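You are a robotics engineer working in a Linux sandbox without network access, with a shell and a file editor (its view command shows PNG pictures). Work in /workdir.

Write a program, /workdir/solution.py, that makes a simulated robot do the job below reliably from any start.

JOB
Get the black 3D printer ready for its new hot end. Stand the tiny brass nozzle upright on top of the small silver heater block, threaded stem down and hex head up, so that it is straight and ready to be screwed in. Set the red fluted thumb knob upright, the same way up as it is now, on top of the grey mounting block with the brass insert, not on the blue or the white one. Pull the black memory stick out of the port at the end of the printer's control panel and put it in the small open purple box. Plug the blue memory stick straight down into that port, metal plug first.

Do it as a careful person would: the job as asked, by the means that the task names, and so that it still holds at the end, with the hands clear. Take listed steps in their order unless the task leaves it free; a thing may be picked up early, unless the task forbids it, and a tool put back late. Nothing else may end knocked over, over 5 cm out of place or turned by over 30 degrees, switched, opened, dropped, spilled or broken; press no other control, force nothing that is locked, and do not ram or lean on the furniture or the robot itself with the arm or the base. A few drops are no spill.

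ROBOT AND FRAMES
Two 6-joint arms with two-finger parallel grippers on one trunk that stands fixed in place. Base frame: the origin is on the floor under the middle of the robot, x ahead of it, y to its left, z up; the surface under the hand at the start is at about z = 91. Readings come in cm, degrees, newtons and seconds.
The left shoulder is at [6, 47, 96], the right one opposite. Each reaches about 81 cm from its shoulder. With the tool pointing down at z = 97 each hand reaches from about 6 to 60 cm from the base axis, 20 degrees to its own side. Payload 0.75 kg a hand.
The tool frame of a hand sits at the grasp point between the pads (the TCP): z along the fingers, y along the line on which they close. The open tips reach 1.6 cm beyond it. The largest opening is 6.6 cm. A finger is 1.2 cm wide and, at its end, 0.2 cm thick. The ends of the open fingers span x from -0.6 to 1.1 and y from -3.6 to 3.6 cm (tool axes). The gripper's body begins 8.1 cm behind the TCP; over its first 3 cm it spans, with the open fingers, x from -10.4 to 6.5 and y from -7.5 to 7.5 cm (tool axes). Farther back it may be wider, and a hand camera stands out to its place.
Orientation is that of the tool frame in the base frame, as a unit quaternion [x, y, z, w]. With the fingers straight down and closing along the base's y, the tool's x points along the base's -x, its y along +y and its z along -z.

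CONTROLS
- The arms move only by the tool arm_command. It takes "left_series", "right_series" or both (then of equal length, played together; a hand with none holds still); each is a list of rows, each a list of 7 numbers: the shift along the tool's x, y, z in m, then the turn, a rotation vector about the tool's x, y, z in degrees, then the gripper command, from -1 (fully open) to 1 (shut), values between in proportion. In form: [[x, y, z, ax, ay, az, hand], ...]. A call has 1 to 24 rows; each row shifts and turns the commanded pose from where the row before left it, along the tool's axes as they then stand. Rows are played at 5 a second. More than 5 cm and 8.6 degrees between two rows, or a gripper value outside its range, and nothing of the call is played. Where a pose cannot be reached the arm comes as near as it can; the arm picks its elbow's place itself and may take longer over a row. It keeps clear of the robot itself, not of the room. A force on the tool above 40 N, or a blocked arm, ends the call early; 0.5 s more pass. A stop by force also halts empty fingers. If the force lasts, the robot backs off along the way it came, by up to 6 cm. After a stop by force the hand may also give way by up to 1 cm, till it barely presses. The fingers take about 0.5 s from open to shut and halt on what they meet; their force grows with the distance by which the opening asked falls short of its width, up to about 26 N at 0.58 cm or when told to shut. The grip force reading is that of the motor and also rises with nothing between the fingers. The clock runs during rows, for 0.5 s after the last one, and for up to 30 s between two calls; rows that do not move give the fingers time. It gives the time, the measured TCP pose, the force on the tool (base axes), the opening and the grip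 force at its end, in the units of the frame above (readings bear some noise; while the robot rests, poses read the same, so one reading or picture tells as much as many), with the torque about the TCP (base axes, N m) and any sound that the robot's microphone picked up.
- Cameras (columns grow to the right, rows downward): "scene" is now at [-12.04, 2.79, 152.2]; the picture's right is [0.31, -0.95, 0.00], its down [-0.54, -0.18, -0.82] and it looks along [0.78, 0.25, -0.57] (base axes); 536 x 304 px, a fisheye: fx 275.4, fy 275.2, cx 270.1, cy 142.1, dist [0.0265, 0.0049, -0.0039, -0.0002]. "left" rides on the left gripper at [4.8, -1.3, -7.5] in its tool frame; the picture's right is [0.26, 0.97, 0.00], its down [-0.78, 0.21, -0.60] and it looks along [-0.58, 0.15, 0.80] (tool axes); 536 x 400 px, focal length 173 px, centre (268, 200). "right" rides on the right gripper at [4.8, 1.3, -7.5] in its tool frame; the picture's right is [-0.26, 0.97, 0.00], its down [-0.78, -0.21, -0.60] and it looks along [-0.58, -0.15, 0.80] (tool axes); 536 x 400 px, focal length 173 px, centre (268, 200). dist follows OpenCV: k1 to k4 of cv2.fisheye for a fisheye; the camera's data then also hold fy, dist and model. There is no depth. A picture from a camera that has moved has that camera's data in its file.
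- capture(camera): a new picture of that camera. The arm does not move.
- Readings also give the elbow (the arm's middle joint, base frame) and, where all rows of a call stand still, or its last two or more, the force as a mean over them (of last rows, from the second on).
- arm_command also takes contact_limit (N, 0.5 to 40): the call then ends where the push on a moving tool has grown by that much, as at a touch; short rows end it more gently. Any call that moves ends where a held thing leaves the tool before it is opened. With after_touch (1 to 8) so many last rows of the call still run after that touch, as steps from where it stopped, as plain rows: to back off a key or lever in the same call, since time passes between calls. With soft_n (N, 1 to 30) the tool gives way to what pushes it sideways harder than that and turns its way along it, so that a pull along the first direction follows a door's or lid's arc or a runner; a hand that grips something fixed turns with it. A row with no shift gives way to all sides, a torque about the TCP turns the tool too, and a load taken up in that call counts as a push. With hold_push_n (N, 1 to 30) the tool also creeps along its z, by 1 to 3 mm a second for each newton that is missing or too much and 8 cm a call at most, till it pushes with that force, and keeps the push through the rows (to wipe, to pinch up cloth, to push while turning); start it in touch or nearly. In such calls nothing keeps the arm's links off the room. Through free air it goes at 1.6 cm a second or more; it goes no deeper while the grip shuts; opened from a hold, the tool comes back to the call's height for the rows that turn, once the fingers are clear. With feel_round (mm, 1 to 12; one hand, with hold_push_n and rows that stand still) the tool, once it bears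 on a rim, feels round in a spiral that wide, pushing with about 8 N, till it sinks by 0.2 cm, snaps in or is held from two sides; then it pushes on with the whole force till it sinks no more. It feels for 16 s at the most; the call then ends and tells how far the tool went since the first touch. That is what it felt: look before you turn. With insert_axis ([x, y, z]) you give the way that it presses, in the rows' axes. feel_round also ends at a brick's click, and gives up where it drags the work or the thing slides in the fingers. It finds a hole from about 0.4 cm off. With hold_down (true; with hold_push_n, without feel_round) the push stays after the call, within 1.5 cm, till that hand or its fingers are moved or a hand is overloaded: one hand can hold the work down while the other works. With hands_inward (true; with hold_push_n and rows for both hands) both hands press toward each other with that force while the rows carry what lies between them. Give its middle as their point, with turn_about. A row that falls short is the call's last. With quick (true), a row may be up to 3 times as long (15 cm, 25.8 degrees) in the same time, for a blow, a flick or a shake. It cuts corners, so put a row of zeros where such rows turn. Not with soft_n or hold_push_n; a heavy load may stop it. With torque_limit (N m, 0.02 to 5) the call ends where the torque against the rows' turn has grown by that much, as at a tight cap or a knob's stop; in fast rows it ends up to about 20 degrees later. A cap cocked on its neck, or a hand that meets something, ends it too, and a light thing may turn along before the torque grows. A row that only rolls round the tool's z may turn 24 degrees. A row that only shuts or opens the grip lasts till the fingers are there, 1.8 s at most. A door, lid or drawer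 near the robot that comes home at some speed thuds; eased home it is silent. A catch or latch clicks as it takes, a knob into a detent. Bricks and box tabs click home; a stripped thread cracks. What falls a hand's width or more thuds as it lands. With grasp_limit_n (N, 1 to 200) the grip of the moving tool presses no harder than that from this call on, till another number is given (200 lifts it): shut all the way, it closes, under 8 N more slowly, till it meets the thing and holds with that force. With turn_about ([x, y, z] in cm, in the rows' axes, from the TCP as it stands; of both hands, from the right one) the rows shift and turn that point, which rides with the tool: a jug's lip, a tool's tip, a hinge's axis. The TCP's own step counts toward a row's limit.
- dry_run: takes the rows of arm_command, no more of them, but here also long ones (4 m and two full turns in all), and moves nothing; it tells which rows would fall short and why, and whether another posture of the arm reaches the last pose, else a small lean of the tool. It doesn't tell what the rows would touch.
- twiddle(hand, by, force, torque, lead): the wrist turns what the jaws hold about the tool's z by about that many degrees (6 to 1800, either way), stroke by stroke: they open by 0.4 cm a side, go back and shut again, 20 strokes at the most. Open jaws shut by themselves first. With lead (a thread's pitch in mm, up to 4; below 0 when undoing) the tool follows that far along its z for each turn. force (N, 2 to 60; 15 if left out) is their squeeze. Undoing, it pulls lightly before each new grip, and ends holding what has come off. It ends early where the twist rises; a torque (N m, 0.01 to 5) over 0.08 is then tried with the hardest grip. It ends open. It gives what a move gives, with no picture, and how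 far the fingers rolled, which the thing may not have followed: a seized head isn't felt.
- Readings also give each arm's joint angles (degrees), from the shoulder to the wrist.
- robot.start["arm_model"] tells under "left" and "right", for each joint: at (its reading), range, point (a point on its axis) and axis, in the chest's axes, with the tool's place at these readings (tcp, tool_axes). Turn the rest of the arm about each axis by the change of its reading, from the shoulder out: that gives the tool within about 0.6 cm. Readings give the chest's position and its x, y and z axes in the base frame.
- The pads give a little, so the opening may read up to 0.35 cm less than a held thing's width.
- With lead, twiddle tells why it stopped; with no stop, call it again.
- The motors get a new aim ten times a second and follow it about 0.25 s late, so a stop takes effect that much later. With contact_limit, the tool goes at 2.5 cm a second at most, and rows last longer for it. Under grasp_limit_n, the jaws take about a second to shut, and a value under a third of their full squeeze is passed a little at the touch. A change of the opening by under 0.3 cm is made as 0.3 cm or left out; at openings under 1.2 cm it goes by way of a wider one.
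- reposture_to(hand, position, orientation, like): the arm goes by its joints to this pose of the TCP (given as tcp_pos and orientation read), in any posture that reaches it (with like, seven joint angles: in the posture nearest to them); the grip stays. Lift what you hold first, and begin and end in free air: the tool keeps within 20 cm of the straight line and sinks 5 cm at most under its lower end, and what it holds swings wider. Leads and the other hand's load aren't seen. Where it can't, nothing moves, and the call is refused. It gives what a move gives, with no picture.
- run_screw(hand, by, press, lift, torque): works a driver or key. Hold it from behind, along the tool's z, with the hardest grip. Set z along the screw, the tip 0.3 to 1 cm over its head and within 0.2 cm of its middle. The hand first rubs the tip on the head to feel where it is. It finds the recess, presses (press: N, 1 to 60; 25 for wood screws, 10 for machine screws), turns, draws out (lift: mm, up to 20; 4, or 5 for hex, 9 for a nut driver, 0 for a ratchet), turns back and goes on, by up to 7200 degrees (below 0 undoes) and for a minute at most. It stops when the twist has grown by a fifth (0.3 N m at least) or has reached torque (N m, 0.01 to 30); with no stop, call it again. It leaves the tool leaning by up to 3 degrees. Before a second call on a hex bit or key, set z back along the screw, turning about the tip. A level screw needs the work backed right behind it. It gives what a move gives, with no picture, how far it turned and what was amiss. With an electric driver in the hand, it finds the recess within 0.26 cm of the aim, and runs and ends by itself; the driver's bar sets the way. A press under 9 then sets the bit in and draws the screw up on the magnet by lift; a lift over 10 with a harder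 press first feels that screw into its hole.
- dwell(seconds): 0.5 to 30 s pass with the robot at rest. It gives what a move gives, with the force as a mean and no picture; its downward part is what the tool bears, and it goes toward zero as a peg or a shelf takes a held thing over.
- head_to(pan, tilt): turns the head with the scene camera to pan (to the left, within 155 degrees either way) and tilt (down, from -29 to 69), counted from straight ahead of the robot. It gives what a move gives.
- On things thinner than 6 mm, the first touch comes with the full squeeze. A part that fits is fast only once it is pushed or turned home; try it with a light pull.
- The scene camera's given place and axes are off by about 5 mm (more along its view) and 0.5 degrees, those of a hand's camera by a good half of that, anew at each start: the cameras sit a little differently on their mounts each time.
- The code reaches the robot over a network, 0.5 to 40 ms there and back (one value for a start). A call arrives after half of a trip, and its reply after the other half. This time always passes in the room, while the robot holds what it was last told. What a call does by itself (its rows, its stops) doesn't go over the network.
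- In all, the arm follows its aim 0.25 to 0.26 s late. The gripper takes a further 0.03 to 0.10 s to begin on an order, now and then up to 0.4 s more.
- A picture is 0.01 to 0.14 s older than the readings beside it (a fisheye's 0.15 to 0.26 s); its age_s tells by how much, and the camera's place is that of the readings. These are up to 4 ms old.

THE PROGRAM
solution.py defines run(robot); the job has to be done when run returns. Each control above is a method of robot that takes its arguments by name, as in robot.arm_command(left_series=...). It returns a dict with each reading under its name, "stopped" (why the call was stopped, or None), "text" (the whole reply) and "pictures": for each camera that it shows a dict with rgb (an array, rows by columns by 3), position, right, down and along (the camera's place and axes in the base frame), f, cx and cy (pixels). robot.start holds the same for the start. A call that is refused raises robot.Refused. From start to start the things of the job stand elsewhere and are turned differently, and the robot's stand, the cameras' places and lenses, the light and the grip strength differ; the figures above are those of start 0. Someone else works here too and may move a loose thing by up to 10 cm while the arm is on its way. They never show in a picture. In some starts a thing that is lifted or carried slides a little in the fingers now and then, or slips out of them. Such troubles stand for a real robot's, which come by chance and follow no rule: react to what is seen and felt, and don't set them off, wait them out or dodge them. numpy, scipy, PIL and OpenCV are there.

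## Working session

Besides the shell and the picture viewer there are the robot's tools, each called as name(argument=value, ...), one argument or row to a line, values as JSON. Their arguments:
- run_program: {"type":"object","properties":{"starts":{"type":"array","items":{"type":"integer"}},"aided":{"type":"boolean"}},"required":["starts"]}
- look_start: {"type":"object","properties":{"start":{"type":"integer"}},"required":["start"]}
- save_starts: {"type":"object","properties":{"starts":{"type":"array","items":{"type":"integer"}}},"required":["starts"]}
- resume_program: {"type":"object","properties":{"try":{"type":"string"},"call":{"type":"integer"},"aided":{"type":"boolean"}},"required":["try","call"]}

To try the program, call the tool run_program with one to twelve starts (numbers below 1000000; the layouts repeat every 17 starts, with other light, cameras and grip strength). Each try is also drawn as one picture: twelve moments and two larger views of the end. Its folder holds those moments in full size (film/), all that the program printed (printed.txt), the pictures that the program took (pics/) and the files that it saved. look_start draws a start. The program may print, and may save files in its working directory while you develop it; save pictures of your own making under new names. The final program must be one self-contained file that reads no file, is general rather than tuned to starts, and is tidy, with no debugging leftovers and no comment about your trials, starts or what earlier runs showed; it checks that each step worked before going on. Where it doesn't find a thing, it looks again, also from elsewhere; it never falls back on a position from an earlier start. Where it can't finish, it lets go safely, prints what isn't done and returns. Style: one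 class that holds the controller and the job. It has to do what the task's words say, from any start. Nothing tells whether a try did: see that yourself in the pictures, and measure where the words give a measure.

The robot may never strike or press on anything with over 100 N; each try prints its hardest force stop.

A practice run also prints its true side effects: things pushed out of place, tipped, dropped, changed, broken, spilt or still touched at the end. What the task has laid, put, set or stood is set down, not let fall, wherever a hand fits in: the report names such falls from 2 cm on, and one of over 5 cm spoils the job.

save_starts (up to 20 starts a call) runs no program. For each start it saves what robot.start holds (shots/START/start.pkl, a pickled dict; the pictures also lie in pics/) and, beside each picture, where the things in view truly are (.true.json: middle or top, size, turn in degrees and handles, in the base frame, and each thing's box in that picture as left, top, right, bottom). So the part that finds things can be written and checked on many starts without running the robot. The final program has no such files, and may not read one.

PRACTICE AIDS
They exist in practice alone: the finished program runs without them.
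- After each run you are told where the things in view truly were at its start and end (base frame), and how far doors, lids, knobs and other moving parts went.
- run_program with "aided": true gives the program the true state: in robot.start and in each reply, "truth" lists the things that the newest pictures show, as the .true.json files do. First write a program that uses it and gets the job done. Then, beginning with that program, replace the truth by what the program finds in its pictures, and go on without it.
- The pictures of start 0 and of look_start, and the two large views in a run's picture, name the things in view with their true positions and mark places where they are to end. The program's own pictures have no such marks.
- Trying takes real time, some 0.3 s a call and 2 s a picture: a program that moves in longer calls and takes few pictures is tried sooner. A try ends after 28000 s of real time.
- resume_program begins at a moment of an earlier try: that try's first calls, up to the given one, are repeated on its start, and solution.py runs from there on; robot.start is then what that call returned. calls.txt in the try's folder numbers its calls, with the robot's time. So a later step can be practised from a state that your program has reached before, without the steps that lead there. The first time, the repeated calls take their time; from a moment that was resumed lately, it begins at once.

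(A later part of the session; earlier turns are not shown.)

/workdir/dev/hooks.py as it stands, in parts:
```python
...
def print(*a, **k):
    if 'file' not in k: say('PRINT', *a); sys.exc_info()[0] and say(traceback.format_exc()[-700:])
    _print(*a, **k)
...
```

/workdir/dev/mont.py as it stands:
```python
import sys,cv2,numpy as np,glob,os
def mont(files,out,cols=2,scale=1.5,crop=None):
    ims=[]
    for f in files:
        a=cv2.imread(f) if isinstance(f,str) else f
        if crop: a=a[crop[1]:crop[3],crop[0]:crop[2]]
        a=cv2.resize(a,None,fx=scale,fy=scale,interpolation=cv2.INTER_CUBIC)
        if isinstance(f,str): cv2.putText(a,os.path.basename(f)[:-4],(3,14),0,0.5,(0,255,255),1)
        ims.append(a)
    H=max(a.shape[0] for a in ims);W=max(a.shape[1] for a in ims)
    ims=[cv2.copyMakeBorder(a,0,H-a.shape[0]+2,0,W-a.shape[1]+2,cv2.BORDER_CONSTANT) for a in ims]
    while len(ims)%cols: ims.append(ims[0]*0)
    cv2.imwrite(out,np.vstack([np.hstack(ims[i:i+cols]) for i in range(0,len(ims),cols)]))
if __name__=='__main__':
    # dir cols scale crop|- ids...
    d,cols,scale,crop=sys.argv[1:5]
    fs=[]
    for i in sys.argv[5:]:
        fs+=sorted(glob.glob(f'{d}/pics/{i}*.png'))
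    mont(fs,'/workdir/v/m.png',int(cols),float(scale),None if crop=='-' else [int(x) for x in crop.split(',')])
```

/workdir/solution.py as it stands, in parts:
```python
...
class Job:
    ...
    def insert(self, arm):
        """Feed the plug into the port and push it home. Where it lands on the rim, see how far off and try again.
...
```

```bash
cd /workdir && sed -n 1660,1730p solution.py; python3 - <<'E'
import sys,glob
sys.path.insert(0,'dev')
from mont import mont
fs=[]
for s in (114,115,116,117):
    f=sorted(glob.glob(f'runs/029_start{s}/pics/*_left.png')+glob.glob(f'runs/029_start{s}/pics/*_right.png'))[-5:]
    fs+=f[:4]
mont(fs,'v/m.png',4,0.9)
E
```

```text
                self.put(arm, None, choices((places @ poses).reshape(-1, 4, 4),
                                            np.add.outer(0.3 * np.arange(len(places)), costs).ravel()))

    def abandon(self, arm):
        """Lower the load right where it is until it bears, and let go."""
        for _ in range(40):
            if self.sink(arm, 0.8) < 0.2:
                break
        self.let_go(arm)
        self.rise(arm, self.tool(arm))
    # ------------------------------------------------------------ the job

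    def survey(self):
        """Find the printer, then look the bench over from above; this also calibrates both arms."""
        printer = self.things["printer"]
        for camera in ("scene", "left", "right"):
            self.study(camera, self.robot.start["pictures"][camera])
        for pan in (0, -25, 25):
            if printer.merit < 0.5:
                self.note(self.robot.head_to(pan=pan, tilt=40))
                self.look("scene")
        for arm in self.arms.values():
            self.attempt(self.park, arm)
        self.note(self.robot.head_to(pan=0, tilt=42))
        self.look("scene")
        for hand, x, y, height, yaw in (("right", 0, 5, 15, -20), ("right", -3, 14, 17, 35), ("left", 5, 11, 17, 0),
                                        ("left", -4, 24, 15, 40), ("left", 8, 27, 15, -35)) if printer.spot else ():
            self.attempt(self.view_from, apply(printer.spot.pose, (x, y, 1)), [self.arms[hand]], height, yaw)
        if printer.merit < 0.55:
            raise RuntimeError("the printer is not in sight")
        printer.merit = 1.0
        return True

    def stands(self, thing):
        """Whether a thing is seen to stand upright on the middle of its stand."""
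        stand, top = self.things[STANDS[thing.name][0]], STANDS[thing.name][1]
        if stand.last_place is None:
            self.find(stand)
        self.find(thing)
        offset = thing.spot.pose[:3, 3] - np.r_[stand.last_place[:2], BENCH + top]
        straight = thing.spot.pose[2, 2] > np.cos(8 * DEG)
        return straight and norm(offset[:2]) < 0.45 * stand.reach and abs(offset[2]) < 0.4

    def revisit(self, thing):
        """Look at a thing again. If it no longer shows in its place, it will have to be found anew."""
        if thing.spot and self.view_from(apply(thing.spot.pose, thing.centre), self.arms.values(), 8) is not thing.seen:
            thing.merit = min(thing.merit, 0.5)

    def goals_on(self, target, goals):
        self.find(target)
        return on(target.spot.pose, goals)

    def stand(self, thing):
        """Stand a thing upright on its stand."""
        stand, goals = self.things[STANDS[thing.name][0]], upright(STANDS[thing.name][1])
        arm = self.holder(thing) or self.fetch(thing, grips_of(thing.name), lambda: self.goals_on(stand, goals),
                                               self.arms.values())
        self.put(arm, stand, goals)

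    def port_grip(self):
        """The arm and the grip that bring a stick to the port most easily, even if it is held askew."""
        grips, obstacles, ways = tail_grips(), self.bodies("blue stick", "black stick"), []
        for arm in self.arms.values():
            costs = grips.cost + sum(np.minimum(ease(arm, self.seat() @ turn("y", skew * DEG) @ grips.poses,
                                                     grips.width + GAP, obstacles), 30) for skew in (-7, 0, 7))
            ways.append((costs.min(), arm, grips.poses[costs.argmin()]))
        return min(ways, key=lambda way: way[0])[1:]

    def over_port(self, arm, grip):
        """Look at the port, ready to take what is in it."""
        self.open_to(arm, 3.6)
```

View /workdir/v/m.png

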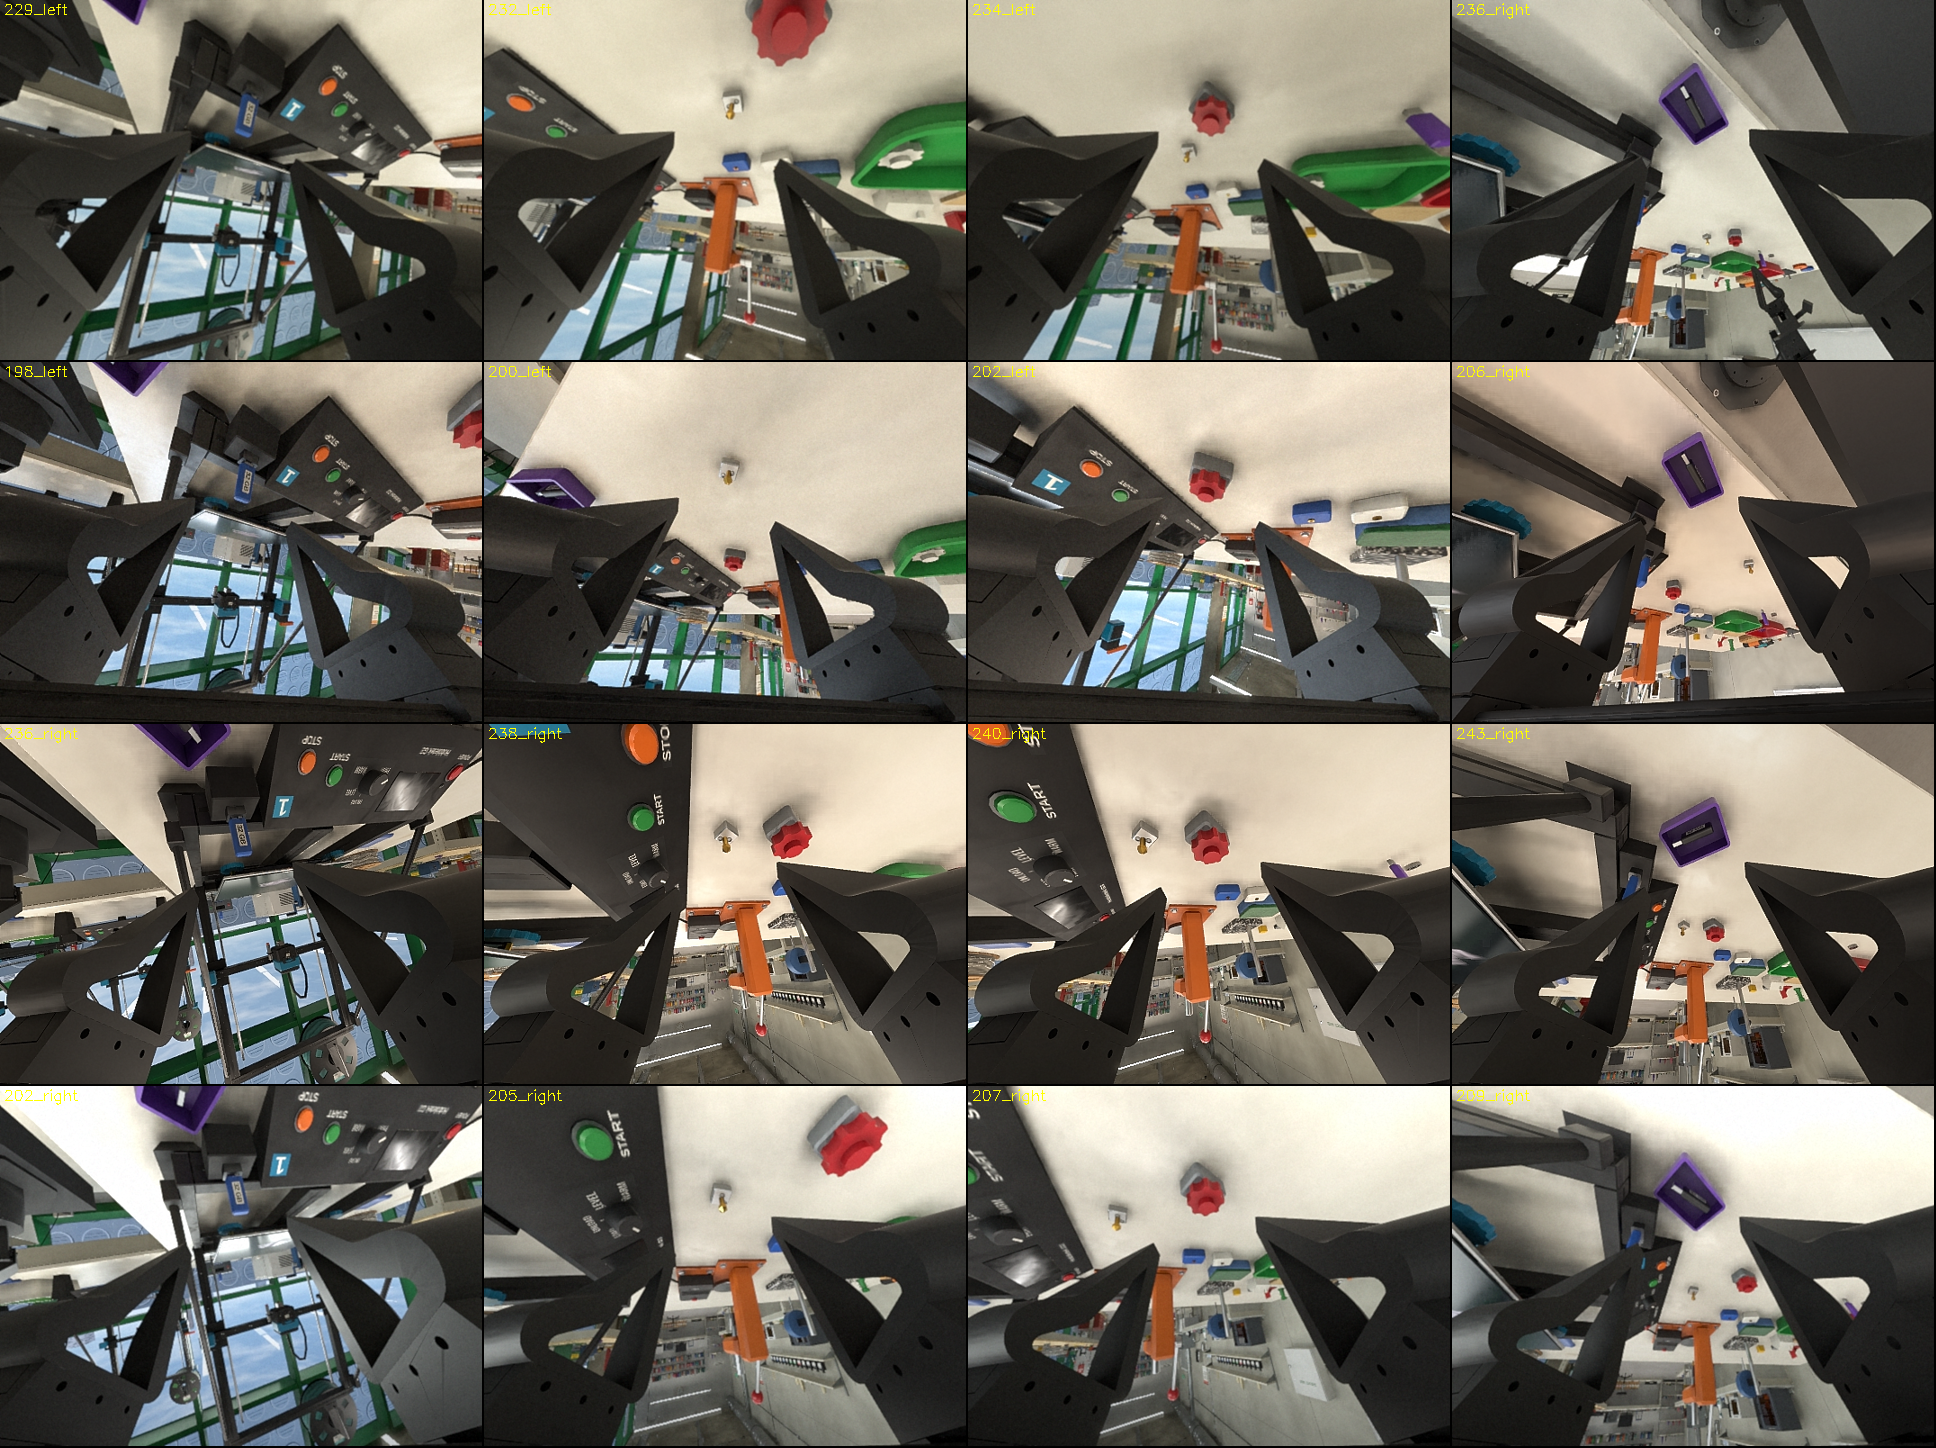

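```bash
cd /workdir && python3 - <<'E'
import sys,glob,cv2,numpy as np
sys.path.insert(0,'dev')
from mont import mont
ims=[]
for s in range(114,126):
    f=sorted(glob.glob(f'runs/029_start{s}/pics/*_left.png')+glob.glob(f'runs/029_start{s}/pics/*_right.png'))[-5:]
    print(s,[x.split('/')[-1] for x in f])
    a=cv2.imread(f[1])[70:165,215:325]
    a=cv2.resize(a,None,fx=4,fy=4,interpolation=cv2.INTER_CUBIC)
    cv2.putText(a,f'{s} '+f[1].split('/')[-1][:-4],(4,18),0,0.6,(255,0,0),2)
    ims.append(a[::-1,::-1] if 0 else a)
mont(ims,'v/m.png',4,1.0)
fs=[]
for s in (118,119,122,124):
    f=sorted(glob.glob(f'runs/029_start{s}/pics/*_left.png')+glob.glob(f'runs/029_start{s}/pics/*_right.png'))[-5:]
    fs+=f[1:]
mont(fs,'v/m2.png',4,0.9)
E
```

```text
114 ['229_left.png', '232_left.png', '234_left.png', '236_right.png', '239_left.png']
115 ['198_left.png', '200_left.png', '202_left.png', '206_right.png', '209_left.png']
116 ['236_right.png', '238_right.png', '240_right.png', '243_right.png', '245_right.png']
117 ['202_right.png', '205_right.png', '207_right.png', '209_right.png', '211_right.png']
118 ['213_left.png', '215_left.png', '217_left.png', '219_right.png', '223_left.png']
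119 ['242_left.png', '244_left.png', '246_left.png', '248_left.png', '250_left.png']
120 ['221_left.png', '223_left.png', '225_left.png', '227_left.png', '230_left.png']
121 ['183_left.png', '185_left.png', '188_left.png', '190_left.png', '192_left.png']
122 ['240_left.png', '242_left.png', '244_left.png', '248_right.png', '251_left.png']
123 ['202_left.png', '204_left.png', '207_left.png', '209_left.png', '211_left.png']
124 ['213_right.png', '215_right.png', '217_right.png', '219_right.png', '222_right.png']
125 ['187_left.png', '189_left.png', '191_left.png', '193_right.png', '197_left.png']
```

View /workdir/v/m.png

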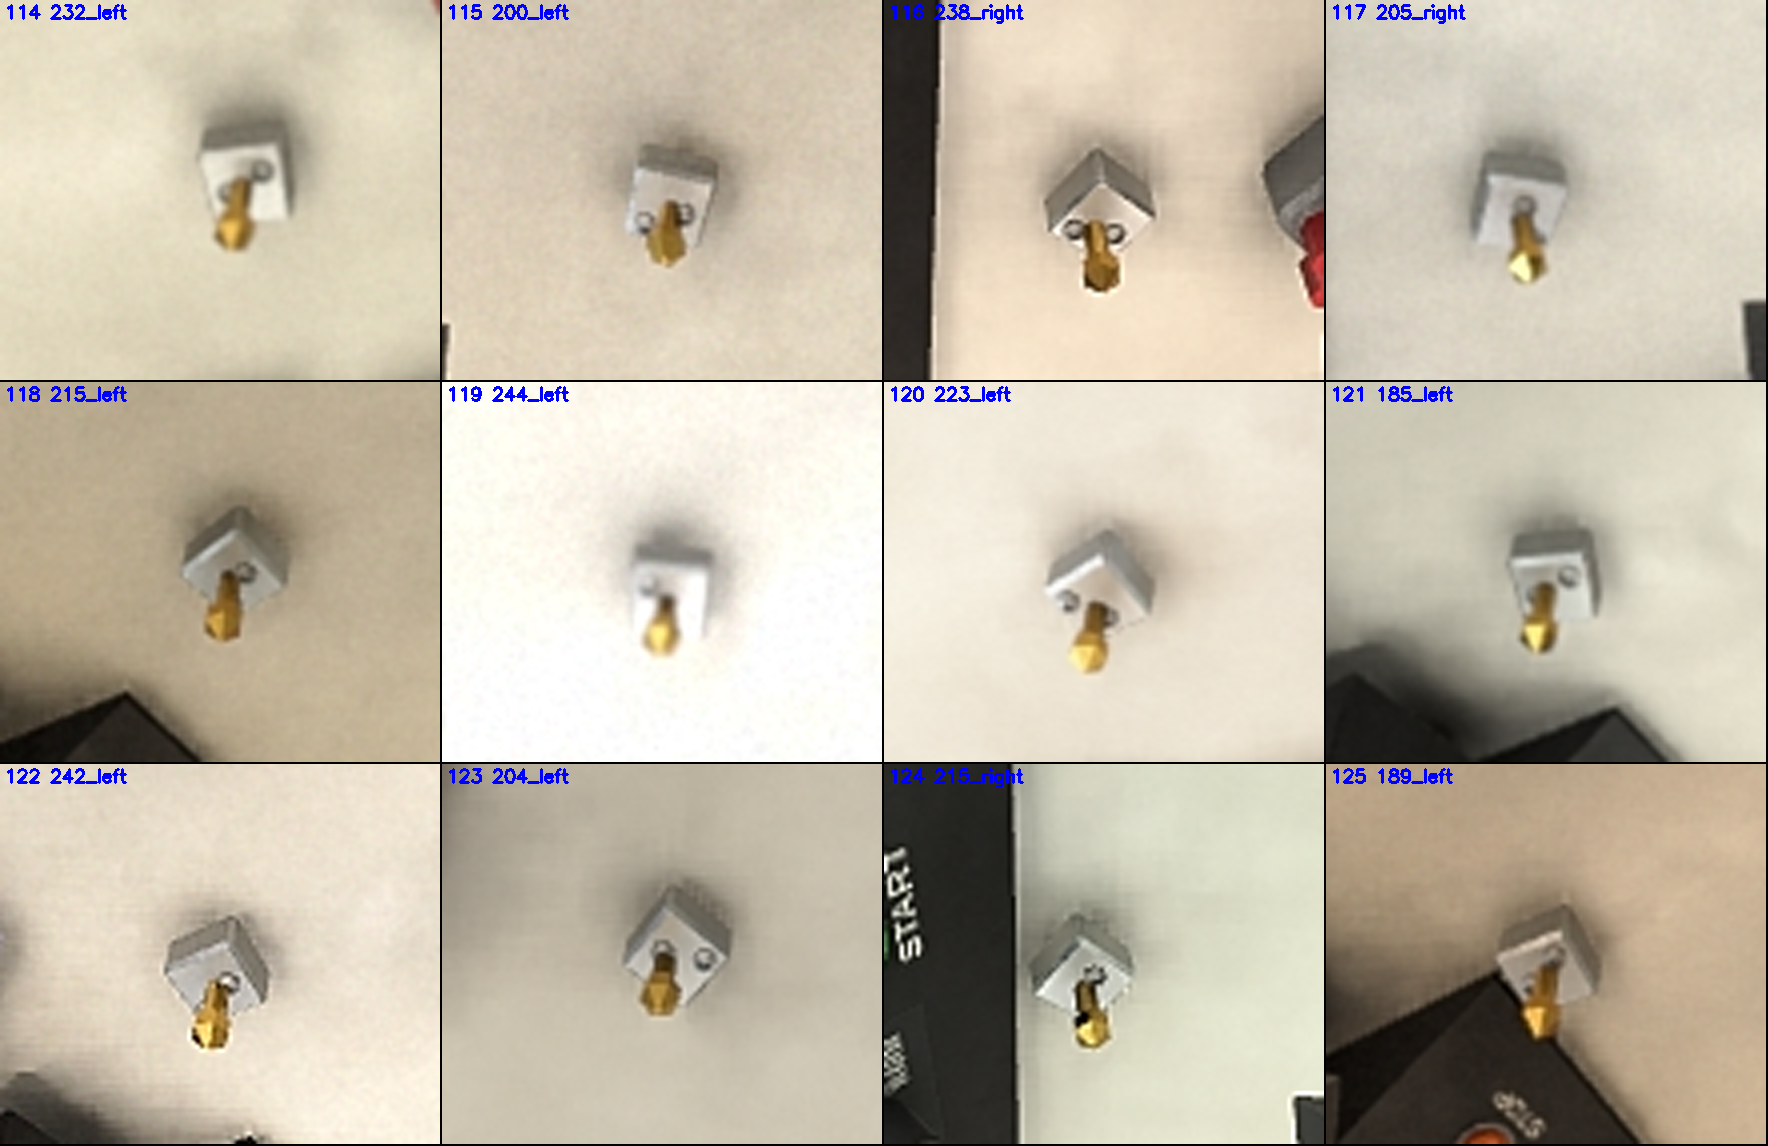

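View /workdir/v/m2.png

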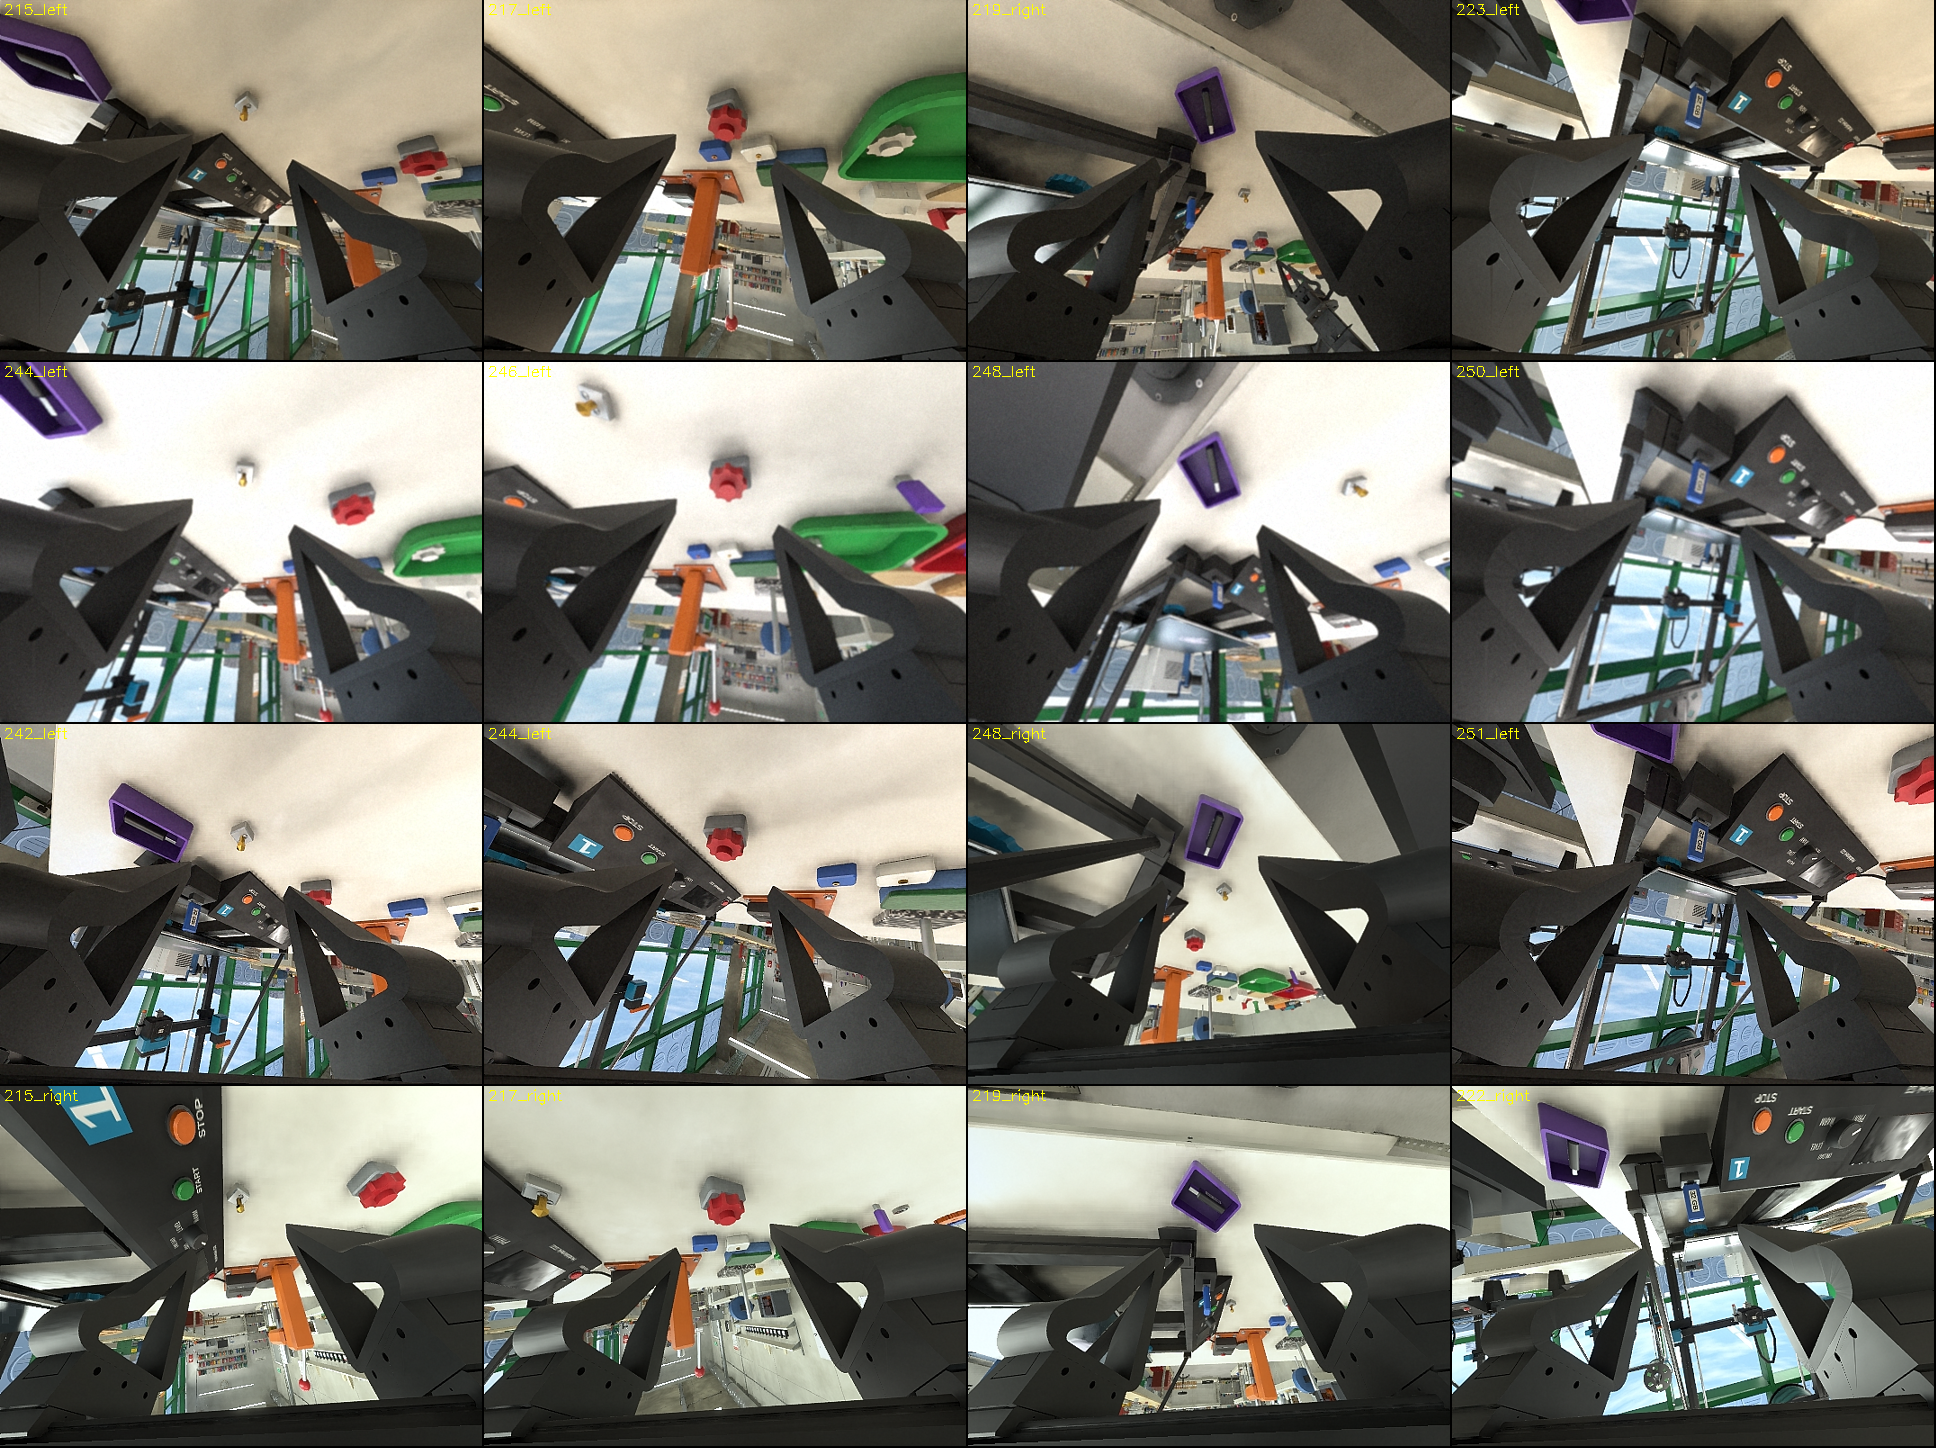

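```bash
cd /workdir && python3 -c "import ast;t=ast.parse(open('solution.py').read());print([n.name for n in t.body if isinstance(n,ast.ClassDef)])" && grep -nE "open\(|truth|imwrite|imread|pickle|np\.load|np\.save" solution.py; md5sum solution.py; for s in $(seq 114 125); do echo "$s: $(tr '\n' '|' < runs/029_start$s/printed.txt)"; done
```

```text
['Job']
03a0652b252eb637fdc72a26c59a89b0  solution.py
114: The printer is ready.|
115: The printer is ready.|
116: Trouble: the way is out of reach.|The printer is ready.|
117: Trouble: the fingers missed the blue stick.|The printer is ready.|
118: The printer is ready.|
119: The printer is ready.|
120: The printer is ready.|
121: The printer is ready.|
122: The printer is ready.|
123: The printer is ready.|
124: The printer is ready.|
125: The printer is ready.|
```

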